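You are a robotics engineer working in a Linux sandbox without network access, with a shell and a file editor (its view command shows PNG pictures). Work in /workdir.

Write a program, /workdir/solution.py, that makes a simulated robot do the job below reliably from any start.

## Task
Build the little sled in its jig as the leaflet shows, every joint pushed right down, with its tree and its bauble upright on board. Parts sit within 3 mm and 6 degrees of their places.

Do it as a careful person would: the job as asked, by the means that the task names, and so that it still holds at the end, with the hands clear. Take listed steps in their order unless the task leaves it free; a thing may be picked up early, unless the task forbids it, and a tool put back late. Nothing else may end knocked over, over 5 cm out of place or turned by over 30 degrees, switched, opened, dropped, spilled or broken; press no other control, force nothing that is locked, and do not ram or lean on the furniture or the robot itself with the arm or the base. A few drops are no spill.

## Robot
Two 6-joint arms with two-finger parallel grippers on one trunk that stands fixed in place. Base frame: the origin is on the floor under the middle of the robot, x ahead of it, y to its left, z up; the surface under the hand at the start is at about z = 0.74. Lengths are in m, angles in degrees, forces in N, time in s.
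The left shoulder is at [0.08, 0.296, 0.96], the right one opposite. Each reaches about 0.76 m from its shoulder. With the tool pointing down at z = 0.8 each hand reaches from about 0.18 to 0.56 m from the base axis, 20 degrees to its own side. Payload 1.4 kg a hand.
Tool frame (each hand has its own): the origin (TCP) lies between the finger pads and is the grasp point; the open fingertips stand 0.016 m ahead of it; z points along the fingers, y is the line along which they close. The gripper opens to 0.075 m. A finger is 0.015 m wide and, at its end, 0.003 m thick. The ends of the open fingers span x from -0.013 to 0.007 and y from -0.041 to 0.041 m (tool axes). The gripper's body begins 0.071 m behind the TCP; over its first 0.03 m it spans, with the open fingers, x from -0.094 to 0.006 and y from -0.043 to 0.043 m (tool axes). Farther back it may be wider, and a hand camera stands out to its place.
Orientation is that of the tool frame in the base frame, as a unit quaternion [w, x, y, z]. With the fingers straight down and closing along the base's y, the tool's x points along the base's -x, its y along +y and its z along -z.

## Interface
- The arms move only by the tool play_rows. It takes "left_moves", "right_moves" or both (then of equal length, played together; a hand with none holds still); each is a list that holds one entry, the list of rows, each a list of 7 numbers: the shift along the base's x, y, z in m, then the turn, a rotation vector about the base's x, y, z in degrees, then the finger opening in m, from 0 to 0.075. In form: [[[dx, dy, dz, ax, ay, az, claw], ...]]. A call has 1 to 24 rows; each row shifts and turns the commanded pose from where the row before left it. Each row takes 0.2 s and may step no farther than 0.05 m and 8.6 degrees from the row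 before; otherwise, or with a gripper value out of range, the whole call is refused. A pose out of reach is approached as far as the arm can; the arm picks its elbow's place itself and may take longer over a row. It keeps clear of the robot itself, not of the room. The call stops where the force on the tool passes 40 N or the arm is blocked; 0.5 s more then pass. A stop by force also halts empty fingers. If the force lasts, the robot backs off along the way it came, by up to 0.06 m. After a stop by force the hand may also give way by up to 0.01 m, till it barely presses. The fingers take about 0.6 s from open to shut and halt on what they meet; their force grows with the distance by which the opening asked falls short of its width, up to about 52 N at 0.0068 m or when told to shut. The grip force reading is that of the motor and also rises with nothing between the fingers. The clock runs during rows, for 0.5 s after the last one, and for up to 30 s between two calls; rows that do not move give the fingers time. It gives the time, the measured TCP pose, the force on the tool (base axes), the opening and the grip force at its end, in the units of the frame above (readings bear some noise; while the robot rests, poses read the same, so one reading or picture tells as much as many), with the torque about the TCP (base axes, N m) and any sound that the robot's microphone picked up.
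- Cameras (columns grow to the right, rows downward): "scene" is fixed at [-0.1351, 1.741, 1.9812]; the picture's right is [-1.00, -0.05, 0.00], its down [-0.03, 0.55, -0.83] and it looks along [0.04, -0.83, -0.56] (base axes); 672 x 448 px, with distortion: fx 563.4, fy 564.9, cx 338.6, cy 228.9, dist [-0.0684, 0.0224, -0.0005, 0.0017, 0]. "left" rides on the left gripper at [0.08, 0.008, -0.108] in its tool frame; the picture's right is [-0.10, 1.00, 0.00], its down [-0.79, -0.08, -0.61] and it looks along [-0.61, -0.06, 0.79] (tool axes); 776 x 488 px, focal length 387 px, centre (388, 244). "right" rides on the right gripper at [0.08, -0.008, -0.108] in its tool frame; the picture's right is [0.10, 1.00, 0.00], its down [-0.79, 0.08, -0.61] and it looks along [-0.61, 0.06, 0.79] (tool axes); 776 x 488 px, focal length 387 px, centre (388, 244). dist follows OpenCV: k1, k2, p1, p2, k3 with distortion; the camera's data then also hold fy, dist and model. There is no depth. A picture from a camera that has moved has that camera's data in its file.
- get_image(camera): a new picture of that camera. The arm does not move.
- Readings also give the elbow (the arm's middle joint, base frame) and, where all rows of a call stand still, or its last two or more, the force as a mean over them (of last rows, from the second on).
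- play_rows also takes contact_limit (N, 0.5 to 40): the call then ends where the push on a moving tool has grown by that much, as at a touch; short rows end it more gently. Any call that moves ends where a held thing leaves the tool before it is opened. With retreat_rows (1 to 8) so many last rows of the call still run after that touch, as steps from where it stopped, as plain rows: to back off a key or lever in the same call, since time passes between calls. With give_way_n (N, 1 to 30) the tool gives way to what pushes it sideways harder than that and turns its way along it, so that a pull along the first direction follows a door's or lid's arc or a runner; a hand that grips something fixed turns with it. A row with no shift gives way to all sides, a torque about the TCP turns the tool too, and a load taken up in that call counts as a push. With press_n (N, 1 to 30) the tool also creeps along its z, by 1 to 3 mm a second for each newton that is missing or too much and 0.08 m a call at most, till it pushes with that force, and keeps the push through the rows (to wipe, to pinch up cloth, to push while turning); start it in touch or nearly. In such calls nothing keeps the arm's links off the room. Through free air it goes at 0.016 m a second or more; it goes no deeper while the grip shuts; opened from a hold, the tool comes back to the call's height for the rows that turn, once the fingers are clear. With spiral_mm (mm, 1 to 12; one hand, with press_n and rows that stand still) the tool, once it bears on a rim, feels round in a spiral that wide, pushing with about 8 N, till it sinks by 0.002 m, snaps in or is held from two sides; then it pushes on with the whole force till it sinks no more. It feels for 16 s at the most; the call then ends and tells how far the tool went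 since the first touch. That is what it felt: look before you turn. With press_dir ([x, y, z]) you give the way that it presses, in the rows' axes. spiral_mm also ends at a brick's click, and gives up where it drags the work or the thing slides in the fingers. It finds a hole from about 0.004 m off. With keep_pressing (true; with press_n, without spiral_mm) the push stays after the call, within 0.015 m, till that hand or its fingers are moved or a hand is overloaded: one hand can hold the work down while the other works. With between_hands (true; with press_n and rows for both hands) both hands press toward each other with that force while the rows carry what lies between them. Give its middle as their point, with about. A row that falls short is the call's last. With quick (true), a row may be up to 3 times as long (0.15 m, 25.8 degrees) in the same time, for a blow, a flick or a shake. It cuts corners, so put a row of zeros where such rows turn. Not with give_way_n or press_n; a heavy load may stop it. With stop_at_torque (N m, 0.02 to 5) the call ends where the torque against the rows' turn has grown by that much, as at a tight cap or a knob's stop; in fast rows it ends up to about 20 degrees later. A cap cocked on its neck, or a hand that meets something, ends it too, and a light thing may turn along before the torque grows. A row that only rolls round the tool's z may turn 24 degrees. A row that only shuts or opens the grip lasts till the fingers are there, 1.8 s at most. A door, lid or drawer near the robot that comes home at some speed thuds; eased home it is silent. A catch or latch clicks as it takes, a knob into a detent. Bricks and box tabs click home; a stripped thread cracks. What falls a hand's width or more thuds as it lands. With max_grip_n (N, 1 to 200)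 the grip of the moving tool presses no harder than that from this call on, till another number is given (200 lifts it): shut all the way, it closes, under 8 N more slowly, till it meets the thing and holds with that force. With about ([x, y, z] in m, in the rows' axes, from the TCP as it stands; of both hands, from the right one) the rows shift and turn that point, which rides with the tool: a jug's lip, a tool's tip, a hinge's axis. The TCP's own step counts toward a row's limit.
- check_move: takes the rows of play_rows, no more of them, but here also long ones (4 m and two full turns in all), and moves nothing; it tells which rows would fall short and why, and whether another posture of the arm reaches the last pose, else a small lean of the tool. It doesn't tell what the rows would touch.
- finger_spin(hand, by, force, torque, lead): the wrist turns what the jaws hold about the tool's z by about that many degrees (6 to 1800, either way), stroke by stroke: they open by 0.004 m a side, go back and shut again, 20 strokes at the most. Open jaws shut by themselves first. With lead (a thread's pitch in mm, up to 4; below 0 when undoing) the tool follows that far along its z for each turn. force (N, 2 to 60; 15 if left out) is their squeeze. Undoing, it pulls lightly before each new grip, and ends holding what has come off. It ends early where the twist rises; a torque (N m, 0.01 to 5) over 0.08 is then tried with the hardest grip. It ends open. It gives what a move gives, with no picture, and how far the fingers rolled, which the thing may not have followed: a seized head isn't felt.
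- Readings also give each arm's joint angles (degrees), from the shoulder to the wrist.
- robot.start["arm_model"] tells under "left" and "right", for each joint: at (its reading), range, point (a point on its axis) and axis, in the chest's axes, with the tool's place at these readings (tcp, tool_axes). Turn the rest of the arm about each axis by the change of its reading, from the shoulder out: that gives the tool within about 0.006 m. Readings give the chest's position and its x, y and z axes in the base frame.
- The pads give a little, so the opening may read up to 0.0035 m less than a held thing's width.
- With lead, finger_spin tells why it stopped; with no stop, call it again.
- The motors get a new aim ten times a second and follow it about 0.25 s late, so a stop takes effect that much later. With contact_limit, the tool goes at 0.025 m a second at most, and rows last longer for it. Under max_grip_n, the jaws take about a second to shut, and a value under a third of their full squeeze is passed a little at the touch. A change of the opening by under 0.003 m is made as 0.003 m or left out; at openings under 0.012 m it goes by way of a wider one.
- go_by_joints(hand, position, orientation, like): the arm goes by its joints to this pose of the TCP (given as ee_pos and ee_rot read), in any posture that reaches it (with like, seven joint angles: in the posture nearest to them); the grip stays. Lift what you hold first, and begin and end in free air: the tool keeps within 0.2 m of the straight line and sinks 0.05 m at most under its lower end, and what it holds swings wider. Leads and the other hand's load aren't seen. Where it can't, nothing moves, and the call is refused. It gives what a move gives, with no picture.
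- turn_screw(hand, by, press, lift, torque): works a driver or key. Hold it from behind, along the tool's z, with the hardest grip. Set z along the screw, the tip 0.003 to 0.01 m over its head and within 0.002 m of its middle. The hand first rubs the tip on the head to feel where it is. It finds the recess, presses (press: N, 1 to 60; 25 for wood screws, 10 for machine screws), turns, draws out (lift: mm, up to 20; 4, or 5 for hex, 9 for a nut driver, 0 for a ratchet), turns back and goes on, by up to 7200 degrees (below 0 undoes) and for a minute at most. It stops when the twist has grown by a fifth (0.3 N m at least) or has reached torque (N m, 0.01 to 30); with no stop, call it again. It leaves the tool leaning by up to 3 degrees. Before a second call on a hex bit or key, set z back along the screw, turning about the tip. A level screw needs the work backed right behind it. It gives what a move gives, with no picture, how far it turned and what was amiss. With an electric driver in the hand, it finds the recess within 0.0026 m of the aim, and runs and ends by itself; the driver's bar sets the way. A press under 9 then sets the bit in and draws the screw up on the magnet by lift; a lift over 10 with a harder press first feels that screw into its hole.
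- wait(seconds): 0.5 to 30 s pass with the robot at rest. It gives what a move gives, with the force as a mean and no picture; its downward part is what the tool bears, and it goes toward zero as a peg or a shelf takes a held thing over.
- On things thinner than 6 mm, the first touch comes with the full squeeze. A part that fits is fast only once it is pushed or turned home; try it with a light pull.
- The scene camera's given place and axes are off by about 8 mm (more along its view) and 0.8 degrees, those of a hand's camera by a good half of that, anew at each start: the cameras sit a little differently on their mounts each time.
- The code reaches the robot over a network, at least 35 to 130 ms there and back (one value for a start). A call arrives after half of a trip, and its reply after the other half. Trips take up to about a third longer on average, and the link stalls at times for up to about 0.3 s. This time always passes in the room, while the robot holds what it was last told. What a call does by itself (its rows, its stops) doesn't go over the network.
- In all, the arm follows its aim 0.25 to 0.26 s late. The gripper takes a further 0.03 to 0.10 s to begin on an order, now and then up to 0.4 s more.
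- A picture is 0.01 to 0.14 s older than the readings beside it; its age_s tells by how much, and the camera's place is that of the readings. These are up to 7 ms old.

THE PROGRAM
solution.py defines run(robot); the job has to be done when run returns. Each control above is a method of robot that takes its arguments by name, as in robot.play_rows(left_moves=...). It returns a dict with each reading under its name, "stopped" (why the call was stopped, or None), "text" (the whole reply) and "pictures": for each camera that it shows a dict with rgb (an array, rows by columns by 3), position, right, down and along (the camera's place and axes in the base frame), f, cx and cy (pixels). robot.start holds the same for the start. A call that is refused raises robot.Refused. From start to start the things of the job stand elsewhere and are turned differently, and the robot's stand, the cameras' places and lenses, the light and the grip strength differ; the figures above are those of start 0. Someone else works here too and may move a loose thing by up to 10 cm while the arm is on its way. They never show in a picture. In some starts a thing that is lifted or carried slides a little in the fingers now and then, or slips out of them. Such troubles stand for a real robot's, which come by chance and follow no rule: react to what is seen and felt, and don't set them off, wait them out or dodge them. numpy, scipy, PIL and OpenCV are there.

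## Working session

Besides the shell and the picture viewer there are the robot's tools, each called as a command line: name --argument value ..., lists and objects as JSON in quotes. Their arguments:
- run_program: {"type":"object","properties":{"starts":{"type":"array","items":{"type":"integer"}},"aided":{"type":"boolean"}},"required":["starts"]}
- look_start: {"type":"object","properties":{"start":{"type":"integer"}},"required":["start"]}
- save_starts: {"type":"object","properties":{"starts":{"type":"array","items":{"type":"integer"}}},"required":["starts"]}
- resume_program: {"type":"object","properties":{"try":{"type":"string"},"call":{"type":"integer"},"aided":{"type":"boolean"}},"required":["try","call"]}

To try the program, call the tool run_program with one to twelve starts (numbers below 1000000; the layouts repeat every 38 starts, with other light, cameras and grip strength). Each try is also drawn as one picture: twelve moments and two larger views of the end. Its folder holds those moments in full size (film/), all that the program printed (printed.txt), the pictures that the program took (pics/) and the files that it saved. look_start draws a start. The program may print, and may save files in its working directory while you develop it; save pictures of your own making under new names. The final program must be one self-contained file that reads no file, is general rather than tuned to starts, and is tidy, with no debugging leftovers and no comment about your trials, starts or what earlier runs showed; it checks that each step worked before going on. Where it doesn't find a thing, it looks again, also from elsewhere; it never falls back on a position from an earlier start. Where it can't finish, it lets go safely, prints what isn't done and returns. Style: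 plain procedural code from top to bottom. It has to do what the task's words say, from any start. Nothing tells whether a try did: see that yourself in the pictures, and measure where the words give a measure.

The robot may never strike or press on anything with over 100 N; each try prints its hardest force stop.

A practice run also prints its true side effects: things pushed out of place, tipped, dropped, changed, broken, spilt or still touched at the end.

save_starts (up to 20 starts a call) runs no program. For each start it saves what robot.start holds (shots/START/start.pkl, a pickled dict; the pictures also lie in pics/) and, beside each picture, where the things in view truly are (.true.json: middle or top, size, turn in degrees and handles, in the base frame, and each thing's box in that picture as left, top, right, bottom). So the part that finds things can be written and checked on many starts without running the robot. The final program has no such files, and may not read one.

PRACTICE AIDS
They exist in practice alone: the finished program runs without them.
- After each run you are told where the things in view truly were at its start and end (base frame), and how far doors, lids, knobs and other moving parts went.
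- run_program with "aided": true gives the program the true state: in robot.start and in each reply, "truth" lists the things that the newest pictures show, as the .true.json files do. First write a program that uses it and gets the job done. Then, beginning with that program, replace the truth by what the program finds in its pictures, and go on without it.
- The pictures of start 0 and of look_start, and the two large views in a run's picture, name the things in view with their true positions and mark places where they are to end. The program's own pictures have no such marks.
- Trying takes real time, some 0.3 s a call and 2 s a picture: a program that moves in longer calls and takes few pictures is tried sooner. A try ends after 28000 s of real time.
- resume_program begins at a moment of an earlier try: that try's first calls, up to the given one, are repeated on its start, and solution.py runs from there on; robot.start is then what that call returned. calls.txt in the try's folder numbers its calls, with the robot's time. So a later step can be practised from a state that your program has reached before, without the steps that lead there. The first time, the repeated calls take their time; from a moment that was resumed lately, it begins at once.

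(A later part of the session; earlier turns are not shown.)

run_program --starts '[167,168,169,170,171,172,173,174]' --aided true

```text
start 167: the program ran to its end; ended at 863 s after 772 calls; force stops 0; side effects: none; picture: runs/055_start167/film.png
truly, at the start (base frame, m): sled runner middle [0.453, 0.227, 0.778], turned -89.0 degrees; sled runner middle [0.453, 0.182, 0.778], turned -89.0 degrees; cross bearer middle [0.274, 0.319, 0.756], turned -101.0 degrees; cross bearer middle [0.619, 0.334, 0.756], turned -64.0 degrees; backrest middle [0.527, 0.309, 0.784], turned -89.0 degrees; narrow slat middle [0.362, -0.076, 0.756], turned -82.0 degrees; narrow slat middle [0.379, -0.195, 0.756], turned -82.0 degrees; wide slat middle [0.371, -0.135, 0.756], turned -82.0 degrees; tow bar middle [0.628, -0.251, 0.748], turned 50.0 degrees; small bauble middle [0.612, -0.097, 0.772], turned -132.0 degrees; mini yarn tree middle [0.411, -0.273, 0.777], turned 3.0 degrees; slat rest middle [0.371, -0.135, 0.746], turned -82.0 degrees; clear dome middle [0.387, 0.58, 0.777], turned -90.0 degrees; ornament rack middle [0.522, -0.12, 0.748], turned -90.0 degrees; green mailer left inner wall middle [0.375, -0.376, 0.741], turned to -0.0 degrees (shut 90.0, open 0.0); name board middle [0.537, 0.54, 0.763], turned -90.0 degrees
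truly, at the end (base frame, m): sled runner middle [0.456, 0.12, 0.782], turned -90.0 degrees; sled runner middle [0.457, 0.04, 0.782], turned -90.0 degrees; cross bearer middle [0.417, 0.08, 0.794], turned 90.0 degrees; cross bearer middle [0.522, 0.08, 0.794], turned -90.0 degrees; backrest middle [0.558, 0.08, 0.818], turned -90.0 degrees; narrow slat middle [0.469, 0.038, 0.804], turned -90.0 degrees; narrow slat middle [0.469, 0.122, 0.804], turned -90.0 degrees; wide slat middle [0.469, 0.08, 0.803], turned -90.0 degrees; tow bar middle [0.354, 0.08, 0.804], turned 90.0 degrees; small bauble middle [0.49, 0.08, 0.835], turned -131.0 degrees; mini yarn tree middle [0.441, 0.08, 0.834], turned 111.0 degrees; green mailer left front ear middle [0.305, -0.463, 0.741], turned to -0.0 degrees (shut 90.0, open 0.0); green mailer left wall top middle [0.375, -0.41, 0.741], turned to -0.0 degrees (shut 90.0, open 0.0); green mailer left outer wall middle [0.375, -0.445, 0.741], turned to -0.0 degrees (shut 90.0, open 0.0); green mailer left inner wall middle [0.375, -0.376, 0.741], turned to -0.0 degrees (shut 90.0, open 0.0); clear dome middle [0.387, 0.58, 0.777], turned -90.0 degrees
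truly, parts that move: green mailer left inner wall turns from 90 (shut) to 0 (open) degrees: -0 at the start, -0 to -0 on the way, -0 at the end; green mailer left front ear turns from 90 (shut) to 0 (open) degrees: -0 at the start, -0 to -0 on the way, -0 at the end; green mailer left wall top turns from 90 (shut) to 0 (open) degrees: -0 at the start, -0 to -0 on the way, -0 at the end; green mailer left outer wall turns from 90 (shut) to 0 (open) degrees: -0 at the start, -0 to -0 on the way, -0 at the end; green mailer left back ear turns from 90 (shut) to 0 (open) degrees: 0 at the start, 0 to 0 on the way, 0 at the end; green mailer left lid wing turns from 90 (shut) to 0 (open) degrees: 0 at the start, 0 to 0 on the way, 0 at the end

start 168: the program ran to its end; ended at 1031 s after 956 calls; force stops 0; side effects: none; picture: runs/055_start168/film.png
truly, at the start (base frame, m): sled runner middle [0.448, 0.308, 0.778], turned -88.0 degrees; sled runner middle [0.449, 0.263, 0.778], turned -88.0 degrees; cross bearer middle [0.302, 0.091, 0.756], turned 134.0 degrees; cross bearer middle [0.528, 0.212, 0.756], turned 8.0 degrees; backrest middle [0.519, 0.393, 0.784], turned -88.0 degrees; narrow slat middle [0.348, -0.059, 0.756], turned -69.0 degrees; narrow slat middle [0.39, -0.171, 0.756], turned -69.0 degrees; wide slat middle [0.369, -0.115, 0.756], turned -69.0 degrees; tow bar middle [0.623, 0.016, 0.748], turned 88.0 degrees; small bauble middle [0.589, -0.096, 0.772], turned 43.0 degrees; mini yarn tree middle [0.525, -0.174, 0.777], turned -89.0 degrees; slat rest middle [0.369, -0.115, 0.746], turned -69.0 degrees; ornament rack middle [0.522, -0.07, 0.748], turned -90.0 degrees; clear dome middle [0.387, 0.63, 0.777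], turned -90.0 degrees; green mailer left inner wall middle [0.375, -0.326, 0.741], turned to -0.0 degrees (shut 90.0, open 0.0); green mailer left wall top middle [0.375, -0.36, 0.741], turned to -0.0 degrees (shut 90.0, open 0.0)
truly, at the end (base frame, m): sled runner middle [0.457, 0.169, 0.782], turned -90.0 degrees; sled runner middle [0.457, 0.09, 0.782], turned -90.0 degrees; cross bearer middle [0.417, 0.13, 0.794], turned 90.0 degrees; cross bearer middle [0.522, 0.13, 0.794], turned 90.0 degrees; backrest middle [0.559, 0.129, 0.818], turned -90.0 degrees; narrow slat middle [0.47, 0.088, 0.803], turned -90.0 degrees; narrow slat middle [0.47, 0.172, 0.803], turned -90.0 degrees; wide slat middle [0.47, 0.13, 0.803], turned -90.0 degrees; tow bar middle [0.354, 0.13, 0.804], turned 90.0 degrees; small bauble middle [0.491, 0.13, 0.835], turned -21.0 degrees; mini yarn tree middle [0.442, 0.129, 0.834], turned -111.0 degrees; green mailer left front ear middle [0.305, -0.413, 0.741], turned to -0.0 degrees (shut 90.0, open 0.0); green mailer left outer wall middle [0.375, -0.395, 0.741], turned to -0.0 degrees (shut 90.0, open 0.0); green mailer left wall top middle [0.375, -0.36, 0.741], turned to -0.0 degrees (shut 90.0, open 0.0); green mailer front wall middle [0.303, -0.53, 0.741], turned to -0.0 degrees (shut 90.0, open 0.0); green mailer left inner wall middle [0.375, -0.326, 0.741], turned to -0.0 degrees (shut 90.0, open 0.0)
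truly, parts that move: green mailer left inner wall turns from 90 (shut) to 0 (open) degrees: -0 at the start, -0 to -0 on the way, -0 at the end; green mailer left wall top turns from 90 (shut) to 0 (open) degrees: -0 at the start, -0 to -0 on the way, -0 at the end; green mailer left front ear turns from 90 (shut) to 0 (open) degrees: -0 at the start, -0 to -0 on the way, -0 at the end; green mailer left outer wall turns from 90 (shut) to 0 (open) degrees: -0 at the start, -0 to -0 on the way, -0 at the end; green mailer front wall turns from 90 (shut) to 0 (open) degrees: -0 at the start, -0 to -0 on the way, -0 at the end; green mailer left back ear turns from 90 (shut) to 0 (open) degrees: 0 at the start, 0 to 0 on the way, 0 at the end; green mailer left lid wing turns from 90 (shut) to 0 (open) degrees: 0 at the start, 0 to 0 on the way, 0 at the end

start 169: the program ran to its end; ended at 900 s after 827 calls; force stops 0; side effects: none; picture: runs/055_start169/film.png
truly, at the start (base frame, m): sled runner middle [0.479, 0.243, 0.778], turned -81.0 degrees; sled runner middle [0.486, 0.198, 0.778], turned -81.0 degrees; cross bearer middle [0.299, 0.188, 0.756], turned 98.0 degrees; cross bearer middle [0.462, 0.323, 0.76], turned -81.0 degrees; backrest middle [0.541, 0.335, 0.784], turned -81.0 degrees; narrow slat middle [0.369, -0.058, 0.756], turned -100.0 degrees; narrow slat middle [0.348, -0.176, 0.756], turned -100.0 degrees; wide slat middle [0.359, -0.117, 0.756], turned -100.0 degrees; tow bar middle [0.599, 0.021, 0.748], turned -102.0 degrees; small bauble middle [0.588, -0.091, 0.772], turned 126.0 degrees; mini yarn tree middle [0.487, -0.274, 0.777], turned 76.0 degrees; slat rest middle [0.359, -0.117, 0.746], turned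 -100.0 degrees; clear dome middle [0.387, 0.58, 0.777], turned -90.0 degrees; ornament rack middle [0.522, -0.12, 0.748], turned -90.0 degrees; green mailer left inner wall middle [0.375, -0.376, 0.741], turned to -0.0 degrees (shut 90.0, open 0.0); name board middle [0.537, 0.54, 0.763], turned -90.0 degrees
truly, at the end (base frame, m): sled runner middle [0.457, 0.12, 0.782], turned -90.0 degrees; sled runner middle [0.457, 0.04, 0.782], turned -90.0 degrees; cross bearer middle [0.523, 0.08, 0.794], turned 90.0 degrees; cross bearer middle [0.417, 0.08, 0.794], turned -90.0 degrees; backrest middle [0.56, 0.08, 0.818], turned -90.0 degrees; narrow slat middle [0.47, 0.038, 0.804], turned -90.0 degrees; narrow slat middle [0.47, 0.122, 0.804], turned -90.0 degrees; wide slat middle [0.47, 0.08, 0.803], turned -90.0 degrees; tow bar middle [0.355, 0.08, 0.804], turned -90.0 degrees; small bauble middle [0.49, 0.08, 0.835], turned 138.0 degrees; mini yarn tree middle [0.442, 0.079, 0.833], turned 144.0 degrees; green mailer left front ear middle [0.305, -0.463, 0.741], turned to -0.0 degrees (shut 90.0, open 0.0); green mailer left wall top middle [0.375, -0.41, 0.741], turned to -0.0 degrees (shut 90.0, open 0.0); green mailer left outer wall middle [0.375, -0.445, 0.741], turned to -0.0 degrees (shut 90.0, open 0.0); green mailer left inner wall middle [0.375, -0.376, 0.741], turned to -0.0 degrees (shut 90.0, open 0.0); clear dome middle [0.387, 0.58, 0.777], turned -90.0 degrees
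truly, parts that move: green mailer left inner wall turns from 90 (shut) to 0 (open) degrees: -0 at the start, -0 to -0 on the way, -0 at the end; green mailer left front ear turns from 90 (shut) to 0 (open) degrees: -0 at the start, -0 to -0 on the way, -0 at the end; green mailer left wall top turns from 90 (shut) to 0 (open) degrees: -0 at the start, -0 to -0 on the way, -0 at the end; green mailer left outer wall turns from 90 (shut) to 0 (open) degrees: -0 at the start, -0 to -0 on the way, -0 at the end; green mailer left back ear turns from 90 (shut) to 0 (open) degrees: 0 at the start, 0 to 0 on the way, 0 at the end; green mailer left lid wing turns from 90 (shut) to 0 (open) degrees: 0 at the start, 0 to 0 on the way, 0 at the end

start 170: the program ran to its end; ended at 805 s after 783 calls; force stops 0; side effects: none; picture: runs/055_start170/film.png
truly, at the start (base frame, m): sled runner middle [0.445, 0.254, 0.778], turned -94.0 degrees; sled runner middle [0.442, 0.209, 0.778], turned -94.0 degrees; cross bearer middle [0.283, 0.297, 0.756], turned -51.0 degrees; cross bearer middle [0.625, 0.309, 0.756], turned 82.0 degrees; backrest middle [0.526, 0.33, 0.784], turned -94.0 degrees; narrow slat middle [0.332, -0.034, 0.756], turned -83.0 degrees; narrow slat middle [0.346, -0.154, 0.756], turned -83.0 degrees; wide slat middle [0.339, -0.094, 0.756], turned -83.0 degrees; tow bar middle [0.683, -0.193, 0.748], turned 56.0 degrees; small bauble middle [0.616, -0.22, 0.772], turned 11.0 degrees; mini yarn tree middle [0.394, -0.271, 0.777], turned -176.0 degrees; slat rest middle [0.339, -0.094, 0.746], turned -83.0 degrees; clear dome middle [0.387, 0.58, 0.777], turned -90.0 degrees; ornament rack middle [0.522, -0.12, 0.748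], turned -90.0 degrees; name board middle [0.537, 0.54, 0.763], turned -90.0 degrees; slotted rack middle [0.458, 0.293, 0.745], turned -94.0 degrees
truly, at the end (base frame, m): sled runner middle [0.457, 0.12, 0.782], turned -90.0 degrees; sled runner middle [0.457, 0.041, 0.782], turned -90.0 degrees; cross bearer middle [0.417, 0.08, 0.794], turned -90.0 degrees; cross bearer middle [0.522, 0.08, 0.794], turned 90.0 degrees; backrest middle [0.56, 0.08, 0.818], turned -90.0 degrees; narrow slat middle [0.47, 0.038, 0.804], turned -90.0 degrees; narrow slat middle [0.47, 0.122, 0.804], turned -90.0 degrees; wide slat middle [0.47, 0.08, 0.803], turned -90.0 degrees; tow bar middle [0.355, 0.08, 0.804], turned 90.0 degrees; small bauble middle [0.49, 0.08, 0.835], turned 30.0 degrees; mini yarn tree middle [0.442, 0.08, 0.834], turned -99.0 degrees; green mailer left front ear middle [0.305, -0.463, 0.741], turned to -0.0 degrees (shut 90.0, open 0.0); green mailer left wall top middle [0.375, -0.41, 0.741], turned to -0.0 degrees (shut 90.0, open 0.0); green mailer left outer wall middle [0.375, -0.445, 0.741], turned to -0.0 degrees (shut 90.0, open 0.0); green mailer left inner wall middle [0.375, -0.376, 0.741], turned to -0.0 degrees (shut 90.0, open 0.0); clear dome middle [0.387, 0.58, 0.777], turned -90.0 degrees
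truly, parts that move: green mailer left front ear turns from 90 (shut) to 0 (open) degrees: -0 at the start, -0 to -0 on the way, -0 at the end; green mailer left wall top turns from 90 (shut) to 0 (open) degrees: -0 at the start, -0 to -0 on the way, -0 at the end; green mailer left inner wall turns from 90 (shut) to 0 (open) degrees: -0 at the start, -0 to -0 on the way, -0 at the end; green mailer left outer wall turns from 90 (shut) to 0 (open) degrees: -0 at the start, -0 to -0 on the way, -0 at the end; green mailer left back ear turns from 90 (shut) to 0 (open) degrees: 0 at the start, 0 to 0 on the way, 0 at the end; green mailer left lid wing turns from 90 (shut) to 0 (open) degrees: 0 at the start, 0 to 0 on the way, 0 at the end

start 171: the program ran to its end; ended at 1181 s after 1030 calls; force stops 0; side effects: none; picture: runs/055_start171/film.png
truly, at the start (base frame, m): sled runner middle [0.343, 0.326, 0.778], turned -80.0 degrees; sled runner middle [0.351, 0.281, 0.778], turned -80.0 degrees; cross bearer middle [0.555, 0.323, 0.756], turned -73.0 degrees; cross bearer middle [0.324, 0.405, 0.76], turned -80.0 degrees; backrest middle [0.403, 0.419, 0.784], turned -80.0 degrees; narrow slat middle [0.298, 0.013, 0.756], turned -89.0 degrees; narrow slat middle [0.301, -0.107, 0.756], turned -89.0 degrees; wide slat middle [0.3, -0.047, 0.756], turned -89.0 degrees; tow bar middle [0.652, -0.071, 0.748], turned -163.0 degrees; small bauble middle [0.473, 0.084, 0.772], turned -69.0 degrees; mini yarn tree middle [0.573, -0.041, 0.75], turned -108.0 degrees; slat rest middle [0.3, -0.047, 0.746], turned -89.0 degrees; slotted rack middle [0.346, 0.367, 0.745], turned -80.0 degrees; ornament rack middle [0.476, -0.061, 0.748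], turned -95.0 degrees; green mailer left inner wall middle [0.325, -0.276, 0.741], turned to -0.0 degrees (shut 90.0, open 0.0); green mailer left wall top middle [0.325, -0.31, 0.741], turned to -0.0 degrees (shut 90.0, open 0.0)
truly, at the end (base frame, m): sled runner middle [0.415, 0.246, 0.79], turned -102.0 degrees; sled runner middle [0.398, 0.168, 0.79], turned -102.0 degrees; cross bearer middle [0.471, 0.193, 0.802], turned 78.0 degrees; cross bearer middle [0.368, 0.215, 0.802], turned 78.0 degrees; backrest middle [0.507, 0.186, 0.826], turned -102.0 degrees; narrow slat middle [0.41, 0.163, 0.811], turned -102.0 degrees; narrow slat middle [0.428, 0.245, 0.811], turned -102.0 degrees; wide slat middle [0.419, 0.204, 0.811], turned -102.0 degrees; tow bar middle [0.306, 0.228, 0.812], turned -102.0 degrees; small bauble middle [0.441, 0.175, 0.844], turned 21.0 degrees; mini yarn tree middle [0.396, 0.206, 0.846], turned -36.0 degrees; green mailer middle [0.325, -0.48, 0.742], turned -90.0 degrees; green mailer left outer wall middle [0.324, -0.345, 0.742], turned to 0.0 degrees (shut 90.0, open 0.0); green mailer left front ear middle [0.254, -0.363, 0.742], turned to 0.0 degrees (shut 90.0, open 0.0); slotted rack middle [0.345, 0.367, 0.745], turned -80.0 degrees; green mailer front wall middle [0.253, -0.48, 0.742], turned to 0.0 degrees (shut 90.0, open 0.0)
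truly, parts that move: green mailer left inner wall turns from 90 (shut) to 0 (open) degrees: -0 at the start, -0 to -0 on the way, -0 at the end; green mailer left wall top turns from 90 (shut) to 0 (open) degrees: -0 at the start, -0 to -0 on the way, -0 at the end; green mailer left outer wall turns from 90 (shut) to 0 (open) degrees: -0 at the start, -0 to -0 on the way, 0 at the end; green mailer left front ear turns from 90 (shut) to 0 (open) degrees: -0 at the start, -0 to -0 on the way, 0 at the end; green mailer front wall turns from 90 (shut) to 0 (open) degrees: -0 at the start, -0 to -0 on the way, 0 at the end; green mailer left back ear turns from 90 (shut) to 0 (open) degrees: 0 at the start, -0.1 to 0 on the way, -0 at the end; green mailer left lid wing turns from 90 (shut) to 0 (open) degrees: 0 at the start, 0 to 0 on the way, 0 at the end; green mailer back wall turns from 90 (shut) to 0 (open) degrees: -0 at the start, -0 to -0 on the way, -0 at the end

start 172: the program ran to its end; ended at 1032 s after 966 calls; force stops 0; side effects: none; picture: runs/055_start172/film.png
truly, at the start (base frame, m): sled runner middle [0.417, 0.307, 0.778], turned -89.0 degrees; sled runner middle [0.418, 0.262, 0.778], turned -89.0 degrees; cross bearer middle [0.271, 0.25, 0.756], turned 82.0 degrees; cross bearer middle [0.613, 0.242, 0.756], turned -52.0 degrees; backrest middle [0.491, 0.39, 0.784], turned -89.0 degrees; narrow slat middle [0.359, -0.038, 0.756], turned -76.0 degrees; narrow slat middle [0.388, -0.155, 0.756], turned -76.0 degrees; wide slat middle [0.373, -0.096, 0.756], turned -76.0 degrees; tow bar middle [0.514, 0.037, 0.748], turned 9.0 degrees; small bauble middle [0.623, -0.037, 0.772], turned -145.0 degrees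; mini yarn tree middle [0.647, -0.137, 0.777], turned 70.0 degrees; green mailer left front ear middle [0.305, -0.413, 0.741], turned to -0.0 degrees (shut 90.0, open 0.0); green mailer left outer wall middle [0.375, -0.395, 0.741], turned to -0.0 degrees (shut 90.0, open 0.0); green mailer left wall top middle [0.375, -0.36, 0.741], turned to -0.0 degrees (shut 90.0, open 0.0); green mailer left inner wall middle [0.375, -0.326, 0.741], turned to -0.0 degrees (shut 90.0, open 0.0); green mailer front wall middle [0.303, -0.53, 0.741], turned to -0.0 degrees (shut 90.0, open 0.0)
truly, at the end (base frame, m): sled runner middle [0.457, 0.17, 0.782], turned -90.0 degrees; sled runner middle [0.457, 0.09, 0.782], turned -90.0 degrees; cross bearer middle [0.418, 0.13, 0.794], turned 90.0 degrees; cross bearer middle [0.523, 0.13, 0.794], turned -90.0 degrees; backrest middle [0.56, 0.13, 0.818], turned -90.0 degrees; narrow slat middle [0.47, 0.088, 0.804], turned -90.0 degrees; narrow slat middle [0.47, 0.172, 0.803], turned -90.0 degrees; wide slat middle [0.47, 0.13, 0.803], turned -90.0 degrees; tow bar middle [0.354, 0.131, 0.804], turned -90.0 degrees; small bauble middle [0.491, 0.13, 0.836], turned -145.0 degrees; mini yarn tree middle [0.443, 0.129, 0.834], turned 110.0 degrees; green mailer left front ear middle [0.305, -0.413, 0.741], turned to -0.0 degrees (shut 90.0, open 0.0); green mailer left outer wall middle [0.375, -0.395, 0.741], turned to -0.0 degrees (shut 90.0, open 0.0); green mailer left wall top middle [0.375, -0.36, 0.741], turned to -0.0 degrees (shut 90.0, open 0.0); green mailer front wall middle [0.303, -0.53, 0.741], turned to -0.0 degrees (shut 90.0, open 0.0); green mailer left inner wall middle [0.375, -0.326, 0.741], turned to -0.0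 degrees (shut 90.0, open 0.0)
truly, parts that move: green mailer left front ear turns from 90 (shut) to 0 (open) degrees: -0 at the start, -0 to -0 on the way, -0 at the end; green mailer left outer wall turns from 90 (shut) to 0 (open) degrees: -0 at the start, -0 to -0 on the way, -0 at the end; green mailer left wall top turns from 90 (shut) to 0 (open) degrees: -0 at the start, -0 to -0 on the way, -0 at the end; green mailer left inner wall turns from 90 (shut) to 0 (open) degrees: -0 at the start, -0 to -0 on the way, -0 at the end; green mailer front wall turns from 90 (shut) to 0 (open) degrees: -0 at the start, -0 to -0 on the way, -0 at the end; green mailer left back ear turns from 90 (shut) to 0 (open) degrees: 0 at the start, 0 to 0 on the way, 0 at the end; green mailer left lid wing turns from 90 (shut) to 0 (open) degrees: 0 at the start, 0 to 0 on the way, 0 at the end

start 173: the program ran to its end; ended at 1029 s after 953 calls; force stops 0; side effects: none; picture: runs/055_start173/film.png
truly, at the start (base frame, m): sled runner middle [0.388, 0.271, 0.778], turned -85.0 degrees; sled runner middle [0.392, 0.226, 0.778], turned -85.0 degrees; cross bearer middle [0.464, 0.464, 0.756], turned 177.0 degrees; cross bearer middle [0.568, 0.299, 0.756], turned -97.0 degrees; backrest middle [0.457, 0.358, 0.784], turned -85.0 degrees; narrow slat middle [0.36, 0.004, 0.756], turned -91.0 degrees; narrow slat middle [0.357, -0.116, 0.756], turned -91.0 degrees; wide slat middle [0.358, -0.056, 0.756], turned -91.0 degrees; tow bar middle [0.635, -0.076, 0.748], turned 118.0 degrees; small bauble middle [0.594, 0.032, 0.772], turned 34.0 degrees; mini yarn tree middle [0.563, -0.143, 0.777], turned -165.0 degrees; green mailer left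 front ear middle [0.305, -0.413, 0.741], turned to -0.0 degrees (shut 90.0, open 0.0); green mailer left outer wall middle [0.375, -0.395, 0.741], turned to -0.0 degrees (shut 90.0, open 0.0); green mailer left wall top middle [0.375, -0.36, 0.741], turned to -0.0 degrees (shut 90.0, open 0.0); green mailer left inner wall middle [0.375, -0.326, 0.741], turned to -0.0 degrees (shut 90.0, open 0.0); green mailer front wall middle [0.303, -0.53, 0.741], turned to -0.0 degrees (shut 90.0, open 0.0)
truly, at the end (base frame, m): sled runner middle [0.457, 0.17, 0.782], turned -90.0 degrees; sled runner middle [0.457, 0.09, 0.782], turned -90.0 degrees; cross bearer middle [0.417, 0.13, 0.794], turned 90.0 degrees; cross bearer middle [0.522, 0.13, 0.794], turned 90.0 degrees; backrest middle [0.559, 0.13, 0.818], turned -90.0 degrees; narrow slat middle [0.47, 0.088, 0.804], turned -90.0 degrees; narrow slat middle [0.47, 0.172, 0.804], turned -90.0 degrees; wide slat middle [0.47, 0.13, 0.803], turned -90.0 degrees; tow bar middle [0.354, 0.129, 0.805], turned 89.0 degrees; small bauble middle [0.489, 0.13, 0.835], turned 6.0 degrees; mini yarn tree middle [0.442, 0.13, 0.834], turned -114.0 degrees; green mailer left front ear middle [0.305, -0.413, 0.741], turned to -0.0 degrees (shut 90.0, open 0.0); green mailer left outer wall middle [0.375, -0.395, 0.741], turned to -0.0 degrees (shut 90.0, open 0.0); green mailer left wall top middle [0.375, -0.36, 0.741], turned to -0.0 degrees (shut 90.0, open 0.0); green mailer front wall middle [0.303, -0.53, 0.741], turned to -0.0 degrees (shut 90.0, open 0.0); green mailer left inner wall middle [0.375, -0.326, 0.741], turned to -0.0 degrees (shut 90.0, open 0.0)
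truly, parts that move: green mailer left front ear turns from 90 (shut) to 0 (open) degrees: -0 at the start, -0 to -0 on the way, -0 at the end; green mailer left outer wall turns from 90 (shut) to 0 (open) degrees: -0 at the start, -0 to -0 on the way, -0 at the end; green mailer left wall top turns from 90 (shut) to 0 (open) degrees: -0 at the start, -0 to -0 on the way, -0 at the end; green mailer left inner wall turns from 90 (shut) to 0 (open) degrees: -0 at the start, -0 to -0 on the way, -0 at the end; green mailer front wall turns from 90 (shut) to 0 (open) degrees: -0 at the start, -0 to -0 on the way, -0 at the end; green mailer left back ear turns from 90 (shut) to 0 (open) degrees: 0 at the start, 0 to 0 on the way, 0 at the end; green mailer left lid wing turns from 90 (shut) to 0 (open) degrees: 0 at the start, 0 to 0 on the way, 0 at the end; green mailer back wall turns from 90 (shut) to 0 (open) degrees: -0 at the start, -0 to -0 on the way, -0 at the end

start 174: the program ran to its end; ended at 1144 s after 1078 calls; force stops 0; side effects: none; picture: runs/055_start174/film.png
truly, at the start (base frame, m): sled runner middle [0.459, 0.261, 0.778], turned -90.0 degrees; sled runner middle [0.459, 0.216, 0.778], turned -90.0 degrees; cross bearer middle [0.334, 0.145, 0.756], turned 8.0 degrees; cross bearer middle [0.636, 0.285, 0.756], turned -96.0 degrees; backrest middle [0.534, 0.343, 0.784], turned -90.0 degrees; narrow slat middle [0.394, -0.098, 0.756], turned -77.0 degrees; narrow slat middle [0.422, -0.215, 0.756], turned -77.0 degrees; wide slat middle [0.408, -0.157, 0.756], turned -77.0 degrees; tow bar middle [0.579, -0.013, 0.748], turned 16.0 degrees; small bauble middle [0.601, -0.127, 0.772], turned -57.0 degrees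; mini yarn tree middle [0.673, -0.065, 0.777], turned -150.0 degrees; green mailer left front ear middle [0.355, -0.463, 0.741], turned to -0.0 degrees (shut 90.0, open 0.0); green mailer left outer wall middle [0.425, -0.445, 0.741], turned to -0.0 degrees (shut 90.0, open 0.0); green mailer left wall top middle [0.425, -0.41, 0.741], turned to -0.0 degrees (shut 90.0, open 0.0); green mailer left inner wall middle [0.425, -0.376, 0.741], turned to -0.0 degrees (shut 90.0, open 0.0); slotted rack middle [0.469, 0.301, 0.745], turned -90.0 degrees
truly, at the end (base frame, m): sled runner middle [0.507, 0.12, 0.782], turned -90.0 degrees; sled runner middle [0.507, 0.04, 0.782], turned -90.0 degrees; cross bearer middle [0.467, 0.08, 0.794], turned -90.0 degrees; cross bearer middle [0.572, 0.08, 0.794], turned -90.0 degrees; backrest middle [0.609, 0.08, 0.819], turned -90.0 degrees; narrow slat middle [0.52, 0.038, 0.804], turned -90.0 degrees; narrow slat middle [0.52, 0.122, 0.804], turned -90.0 degrees; wide slat middle [0.52, 0.08, 0.803], turned -90.0 degrees; tow bar middle [0.405, 0.08, 0.804], turned 90.0 degrees; small bauble middle [0.54, 0.08, 0.836], turned -47.0 degrees; mini yarn tree middle [0.492, 0.08, 0.834], turned -151.0 degrees; green mailer left front ear middle [0.355, -0.463, 0.741], turned to -0.0 degrees (shut 90.0, open 0.0); green mailer left wall top middle [0.425, -0.41, 0.741], turned to -0.0 degrees (shut 90.0, open 0.0); green mailer left outer wall middle [0.425, -0.445, 0.741], turned to -0.0 degrees (shut 90.0, open 0.0); green mailer left inner wall middle [0.425, -0.376, 0.741], turned to -0.0 degrees (shut 90.0, open 0.0); clear dome middle [0.437, 0.58, 0.777], turned -90.0 degrees
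truly, parts that move: green mailer left front ear turns from 90 (shut) to 0 (open) degrees: -0 at the start, -0 to -0 on the way, -0 at the end; green mailer left outer wall turns from 90 (shut) to 0 (open) degrees: -0 at the start, -0 to -0 on the way, -0 at the end; green mailer left wall top turns from 90 (shut) to 0 (open) degrees: -0 at the start, -0 to -0 on the way, -0 at the end; green mailer left inner wall turns from 90 (shut) to 0 (open) degrees: -0 at the start, -0 to -0 on the way, -0 at the end; green mailer front wall turns from 90 (shut) to 0 (open) degrees: -0 at the start, -0 to -0 on the way, -0 at the end; green mailer left back ear turns from 90 (shut) to 0 (open) degrees: 0 at the start, 0 to 0 on the way, 0 at the end; green mailer left lid wing turns from 90 (shut) to 0 (open) degrees: 0 at the start, 0 to 0 on the way, 0 at the end
```

```bash
cd /workdir; ls; ls runs | tail -12; wc -l src/*; grep -h "TROUBLE\|FAULT\|FIN\|again\|SEARCH\|poke \(left\|right\)" runs/055_start171/notes.txt; cat runs/055_start171/printed.txt | tail -20
```

```text
build.py
dev
exp
pics
runs
shots
solution.py
src
src_v10
src_v11
src_v12
src_v13
src_v8
src_v9
start0
tab.py
tab2.py
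054_start124
054_start150
054_start153
054_start158
055_start167
055_start168
055_start169
055_start170
055_start171
055_start172
055_start173
055_start174
   312 src/p1_shapes.py
   256 src/p2_vision.py
   246 src/p3_arms.py
   158 src/p4_routes.py
   201 src/p5_grasps.py
   291 src/p6_find.py
   161 src/p7_survey.py
   445 src/p8_hands.py
   220 src/p9_job.py
  2290 total
331 FAULT [] ['bearer 2']
337 FAULT [] ['bearer 2']
337 bearer 2 again ('left', '0.9')
651 TROUBLE moved
658 SEARCH [19.0 -1.6 0.3 -54.3 171.5 -0.6]
731 TROUBLE moved
761 SEARCH [-0.3 1.7 -0.7 -170.3 17.5 36.4]
889 FAULT [] ['tree']
896 FAULT ['runner 2', 'runner 1', 'wide slat', 'narrow slat 1', 'narrow slat 2', 'backrest', 'tow bar', 'tree'] []
896 wide slat again ('left', '2.4')
935 FAULT ['runner 2', 'runner 1', 'narrow slat 1', 'narrow slat 2', 'backrest', 'tow bar', 'tree', 'wide slat'] []
935 wide slat again None
941 FAULT ['runner 2', 'runner 1', 'narrow slat 1', 'narrow slat 2', 'backrest', 'tow bar', 'tree', 'wide slat'] []
1004 FAULT ['runner 2', 'runner 1', 'narrow slat 1', 'narrow slat 2', 'backrest', 'tow bar', 'wide slat'] ['tree', 'bauble']
1004 wide slat again None
1010 FAULT ['runner 2', 'runner 1', 'narrow slat 1', 'narrow slat 2', 'backrest', 'tow bar', 'tree', 'wide slat'] ['bauble']
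1010 wide slat again None
1016 FAULT ['runner 2', 'runner 1', 'narrow slat 1', 'narrow slat 2', 'backrest', 'tow bar', 'tree', 'wide slat'] ['bauble']
1016 wide slat again None
1022 FAULT ['runner 2', 'runner 1', 'narrow slat 1', 'narrow slat 2', 'backrest', 'tow bar', 'wide slat'] ['tree', 'bauble']
1022 wide slat again None
1028 FAULT ['runner 2', 'runner 1', 'narrow slat 1', 'narrow slat 2', 'backrest', 'tow bar', 'tree', 'wide slat'] ['bauble']
1030 FIN ['runner 2 does not sit right', 'runner 1 does not sit right', 'narrow slat 1 does not sit right', 'narrow slat 2 does not sit right', 'backrest does not sit right', 'tow bar does not sit right', 'tree does not sit right', 'wide slat does not sit right', 'bauble does not sit right'] 2018
```

```bash
cd /workdir; ls runs/055_start171 | head -30; wc -l runs/055_start171/notes.txt; grep -n " true " runs/055_start171/notes.txt | cut -c1-400
```

```text
backrest_end.jpg
backrest_in.jpg
backrest_over.jpg
bauble_end.jpg
bauble_over.jpg
bearer_1_end.jpg
bearer_1_in.jpg
bearer_1_over.jpg
bearer_2_end.jpg
bearer_2_in.jpg
bearer_2_over.jpg
calls.txt
film
film.png
log.pkl
narrow_slat_1_end.jpg
narrow_slat_1_in.jpg
narrow_slat_1_over.jpg
narrow_slat_2_end.jpg
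narrow_slat_2_in.jpg
narrow_slat_2_over.jpg
notes.txt
pics
printed.txt
runner_1_end.jpg
runner_1_in.jpg
runner_1_over.jpg
runner_2_end.jpg
runner_2_in.jpg
runner_2_over.jpg
325 runs/055_start171/notes.txt
38:101 true rr(-0.1 -0.0 0.4|0)
53:148 true rr(-0.1 -0.0 0.4|0) rr(-0.1 -0.0 0.4|0)
81:235 true rr(-0.1 -0.0 0.4|0) rr(-1.1 -0.0 0.4|0) br(-0.5 -0.0 0.0|0)
111:331 true rr(-0.1 -0.0 0.4|0) rr(-0.1 -0.0 0.4|0) br(-0.5 1.0 2.0|4) br(-0.5 -0.0 0.0|0)
114:337 true rr(-0.1 -0.0 0.4|0) rr(-0.1 -0.0 0.4|0) br(-0.5 1.0 2.0|4) br(-0.5 -0.0 0.0|0)
129:386 true rr(-0.1 -0.0 0.4|0) rr(-0.1 -0.0 0.4|0) br(0.5 -0.0 0.0|1) br(-0.5 -0.0 0.0|0)
148:447 true rr(-0.1 -0.0 0.4|0) rr(-0.1 -0.0 0.4|0) br(0.5 -0.0 0.0|1) br(-0.5 -0.0 0.0|0) wt(-0.0 -0.0 0.0|1)
166:506 true rr(-0.1 -0.0 0.4|0) rr(-0.1 -0.0 0.4|0) br(-0.5 -0.0 0.0|1) br(-0.5 -0.0 0.0|0) nt(-0.0 -0.0 0.0|0) wt(-0.0 -0.0 0.0|1)
187:574 true rr(-0.1 -0.0 0.4|0) rr(-0.1 -0.0 0.4|0) br(-0.5 -0.0 0.0|2) br(-0.5 -0.0 0.0|0) nt(-0.0 -0.0 0.0|1) nt(-0.0 -0.0 0.0|0) wt(-0.0 -0.0 0.0|0)
212:647 true rr(-0.1 -0.0 0.4|0) rr(-0.1 -0.0 0.4|1) br(-0.5 -0.0 0.0|1) br(-0.5 -0.0 0.0|0) bt(-0.5 -0.0 -0.0|0) nt(-0.0 -0.0 0.0|1) nt(-0.0 -0.0 0.0|0) wt(-0.0 -0.0 0.0|0)
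238:727 true rr(-0.1 -0.0 0.4|0) rr(-0.1 -0.0 0.4|1) br(-0.5 -0.0 0.0|1) br(-0.5 -0.0 0.0|0) bt(-0.5 -0.0 -0.0|1) nt(-0.0 -0.0 0.0|0) nt(-0.0 -0.0 0.0|0) wt(-0.0 -0.0 0.0|0) tr(0.5 -0.0 0.0|1)
278:889 true rr(-0.1 -0.0 0.4|0) rr(-0.1 -0.0 0.4|1) br(0.5 -0.0 0.0|1) br(-0.5 -0.0 0.0|0) bt(-0.5 -0.0 -0.0|0) nt(-0.0 -0.0 1.0|1) nt(-0.0 -0.0 1.0|1) wt(-0.0 -0.0 0.0|0) tr(0.5 -0.0 0.0|1) te(6.0 -1.0 4.5|10)
281:896 true br(-2.5 11.0 8.0|1) bt(-3.5 4.0 8.0|1) nt(7.0 21.0 8.0|0) wt(-2.0 22.0 9.0|2)
288:935 true br(-1.5 13.0 8.0|1) bt(-2.5 5.0 8.0|1)
292:941 true br(-1.5 13.0 8.0|1) bt(-2.5 5.0 8.0|1)
307:1004 true br(-1.5 13.0 8.0|1) bt(-2.5 6.0 8.0|1) be(1.0 -5.0 8.5|4)
311:1010 true br(-1.5 13.0 8.0|1) bt(-2.5 6.0 8.0|1) be(1.0 -5.0 8.5|4)
315:1016 true br(-1.5 13.0 8.0|1) bt(-2.5 6.0 8.0|1) be(1.0 -5.0 8.5|4)
319:1022 true br(-1.5 13.0 8.0|1) bt(-2.5 6.0 8.0|1) be(1.0 -5.0 8.5|4)
323:1028 true br(-1.5 13.0 8.0|1) bt(-2.5 6.0 8.0|1) be(1.0 -5.0 8.5|4)
```

```bash
cd /workdir; sed -n 238,290p runs/055_start171/notes.txt | cut -c1-260
```

```text
727 true rr(-0.1 -0.0 0.4|0) rr(-0.1 -0.0 0.4|1) br(-0.5 -0.0 0.0|1) br(-0.5 -0.0 0.0|0) bt(-0.5 -0.0 -0.0|1) nt(-0.0 -0.0 0.0|0) nt(-0.0 -0.0 0.0|0) wt(-0.0 -0.0 0.0|0) tr(0.5 -0.0 0.0|1)
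727 tree plan ('right', False, '18.0', '28') [5.8 -407.1 21.7 -16.4 -19.5 -78.8]
731 pick tree 0.32 [6.1 -2.5 0.4 -0.1 -0.1 -3.2] [-2.6 5.6 47.0 0.9 -0.2 3.3]
731 TROUBLE moved
761 guess tree 0.898
761 SEARCH [-0.3 1.7 -0.7 -170.3 17.5 36.4]
761 tree plan ('right', False, '18.0', '28') [5.8 -407.1 21.7 -16.4 -19.5 -78.8]
764 pick tree 0.28 [5.7 -2.6 0.3 -0.1 -0.9 1.5] [-4.3 2.8 45.3 0.3 0.9 -1.4]
767 pick tree 0.22 [5.7 -2.5 0.4 -0.1 -1.3 2.4] [-0.8 -0.8 19.0 -0.5 0.8 -0.9]
771 pick tree 0.21 [5.7 -3.2 0.4 -0.1 -1.3 2.3] [0.0 0.6 2.0 0.3 -0.2 0.3]
772 width 0.0259 29.6 [0.1 1.1 1.0 0.2 -0.1 0.2]
778 held tree 0.56 [-1.6 0.6 -2.1 0.8 4.9 1.8]
782 over tree 0.46 miss [-0.4 1.5 -1.0 0.7 0.5 -0.3]
786 down [0.4 0.5 1.6 -0.1 -0.1 -0.2] 4
792 tree plan ('right', True, '6.0', '28') [-32.0 -3.3 87.0 20.9 -57.5 36.2]
795 pick tree 0.59 [8.1 -6.3 -0.4 0.2 0.1 -3.8] [-3.5 8.2 47.6 -0.7 -0.2 3.9]
797 pick tree 0.54 [7.8 -7.0 -0.6 0.2 0.1 -4.2] [0.0 1.7 18.8 0.4 -0.0 0.7]
804 pick tree 0.64 [7.8 -7.2 -0.7 0.2 0.1 -4.6] [1.9 -0.8 2.5 -0.2 -0.6 0.3]
812 width 0.0259 29.3 [1.8 -0.4 2.2 -0.0 -0.7 -0.2]
820 held tree 0.72 [-0.9 -0.1 1.0 -0.4 -0.3 0.8]
826 over tree 0.72 miss [1.7 -0.3 -1.7 0.0 0.1 -0.4]
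831 over tree 0.72 miss [1.1 -0.8 -1.4 -0.6 0.8 -0.5]
835 over tree 0.74 miss [0.2 0.4 -0.1 -0.1 0.5 -0.2]
838 down [-0.3 0.6 12.2 0.2 -0.3 0.2] 3
840    feel [0.0 0.0 1.5] [0.3 1.0 12.2] [-0.2 0.1 0.1] [-0.2 -0.3 0.1] [0.2 0.0 0.1] [0.1 0.4 0.3] 0.72 
843    feel [0.0 0.0 1.5] [-0.4 -0.6 7.9] [-0.7 0.3 0.8] [-0.2 -0.5 0.1] [0.2 -0.1 0.1] [-0.0 0.6 0.2] 0.74 
845    drive [0.0 0.0 0.0] 1 [-0.5 -0.6 7.9] [-0.9 0.5 0.8] [-0.1 -0.5 0.1] [0.2 -0.1 0.1] [0.0 0.6 0.2] 0.75 
848    drive [0.1 0.1 -2.0] 1 [-0.5 -0.3 7.8] [-0.6 0.6 0.7] [0.4 -0.8 -0.5] [0.1 0.0 0.0] [0.1 0.8 0.3] 0.76 
851    drive [0.3 0.3 -3.5] 1 [-0.6 0.3 7.8] [-0.6 0.7 0.7] [0.2 -0.6 -0.1] [0.1 0.0 0.1] [0.3 0.9 0.1] 0.60 
854    drive [0.5 0.4 -5.2] 1 [-0.6 0.2 7.8] [-0.5 0.7 0.8] [-0.1 -0.3 0.2] [0.1 -0.0 0.1] [0.2 1.1 0.2] 0.58 
857    drive [0.8 0.4 -7.1] 1 [-0.9 0.5 7.5] [-0.6 0.7 0.5] [-0.1 -0.4 0.1] [0.1 -0.0 0.3] [0.3 0.7 0.2] 0.59 
860    drive [1.2 0.1 -9.3] 1 [-0.5 1.4 7.2] [-0.9 0.1 0.2] [-0.1 -0.4 0.1] [-0.0 -0.1 0.5] [0.2 1.0 0.2] 0.36 
863    drive [1.3 -1.6 -11.8] 1 [-3.0 1.8 5.7] [0.1 0.1 0.8] [-0.1 -0.4 0.1] [-1.8 1.1 0.3] [0.3 0.9 -0.2] 0.30 
866    drive [3.2 -2.4 -11.8] 1 [-3.9 1.6 4.8] [0.8 0.3 1.2] [-0.2 -0.3 0.3] [-2.7 1.8 1.1] [-0.2 1.0 0.5] 0.26 
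869    drive [4.2 -2.4 -11.8] 1 [-1.5 0.3 2.7] [0.1 0.2 0.2] [0.1 -0.6 0.0] [-2.1 1.1 0.7] [-0.3 1.0 1.0] 0.19 
872    drive [3.0 -2.4 -11.8] 1 [-1.4 -0.2 3.0] [0.5 -0.3 0.0] [-0.1 -0.5 0.2] [-1.7 0.9 0.7] [-0.1 0.8 0.4] 0.14 
875    drive [3.1 -2.7 -14.6] 1 [-3.5 1.3 2.6] [0.6 0.2 0.5] [-0.1 -0.5 0.1] [-1.4 0.5 0.6] [-0.2 0.8 0.6] 0.22 
878    drive [5.9 -3.6 -17.9] 1 [-5.3 0.7 -0.7] [-0.2 -0.3 1.2] [0.1 -0.7 0.0] [-0.6 -0.1 -0.3] [-0.2 0.5 0.3] 0.22 
881    drive [7.5 -4.0 -20.0] 1 [-6.0 1.1 -2.3] [-0.6 0.2 1.4] [0.9 -1.1 -0.2] [-0.7 0.1 0.5] [0.1 0.3 0.2] 0.23 
889 sled r2(-0.2 -0.0 0.1 -0.4 0.1 -0.0|0.7) r1(-0.0 0.1 -0.2 0.4 -0.1 0.0|0.9) b1(-0.1 0.1 -0.3 -0.0 0.1 0.1|0.8) b2(-0.2 -0.1 0.1 -0.2 -0.1 -0.2|0.8) wt(0.0 0.2 -0.1 0.3 -0.2 -0.1|0.9) n1(-0.3 0.1 0.5 0.1 0.3 -0.0|0.8) n2(-0.0 -0.1 0.4 0.2 0.4 -0.1|0.9) bt(0
889 true rr(-0.1 -0.0 0.4|0) rr(-0.1 -0.0 0.4|1) br(0.5 -0.0 0.0|1) br(-0.5 -0.0 0.0|0) bt(-0.5 -0.0 -0.0|0) nt(-0.0 -0.0 1.0|1) nt(-0.0 -0.0 1.0|1) wt(-0.0 -0.0 0.0|0) tr(0.5 -0.0 0.0|1) te(6.0 -1.0 4.5|10)
889 FAULT [] ['tree']
896 sled r2(-1.3 -0.4 -2.2 2.1 -0.5 -0.0|0.2) r1(0.3 0.1 0.1 -1.4 0.3 -0.0|0.2) b1(0.0 1.0 0.3 -0.1 0.2 -0.4|0.2) b2(-0.3 2.5 0.3 -0.0 0.1 -0.8|0.3) wt(0.3 -0.3 0.7 0.0 0.4 0.5|0.2) n1(0.7 0.4 -0.9 -0.1 0.1 -0.5|0.2) n2(0.6 -2.0 0.9 0.1 0.7 0.4|0.2) bt(2.6 1.6
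896 true br(-2.5 11.0 8.0|1) bt(-3.5 4.0 8.0|1) nt(7.0 21.0 8.0|0) wt(-2.0 22.0 9.0|2)
896 FAULT ['runner 2', 'runner 1', 'wide slat', 'narrow slat 1', 'narrow slat 2', 'backrest', 'tow bar', 'tree'] []
896 wide slat again ('left', '2.4')
900 pick wide slat 0.18 [3.2 4.0 0.1 0.1 -1.0 0.8] [-2.5 -3.8 44.1 -0.6 1.1 -1.0]
902 pick wide slat 0.21 [4.4 4.9 0.2 0.2 -1.3 1.8] [-2.0 -2.6 20.9 -0.2 0.3 -1.4]
918 pick wide slat 0.26 [4.3 5.2 0.2 0.2 -1.6 2.3] [0.5 -1.9 17.5 -0.2 -0.2 -0.4]
935 sled r2(-1.2 -0.5 -2.2 1.3 -0.2 0.0|0.2) r1(-0.1 0.1 0.1 -1.5 0.4 0.0|0.2) b1(0.1 -1.8 0.3 0.4 -0.1 0.1|0.2) b2(-0.6 0.7 -0.1 0.2 0.0 -0.6|0.3) n1(1.0 1.5 -0.8 0.0 0.2 0.2|0.2) n2(3.3 -3.8 0.2 0.1 1.2 -0.3|0.3) bt(0.5 3.8 2.1 -0.8 1.2 -0.8|0.2) tr(1.7 -1.1
935 true br(-1.5 13.0 8.0|1) bt(-2.5 5.0 8.0|1)
935 FAULT ['runner 2', 'runner 1', 'narrow slat 1', 'narrow slat 2', 'backrest', 'tow bar', 'tree', 'wide slat'] []
935 wide slat again None
```

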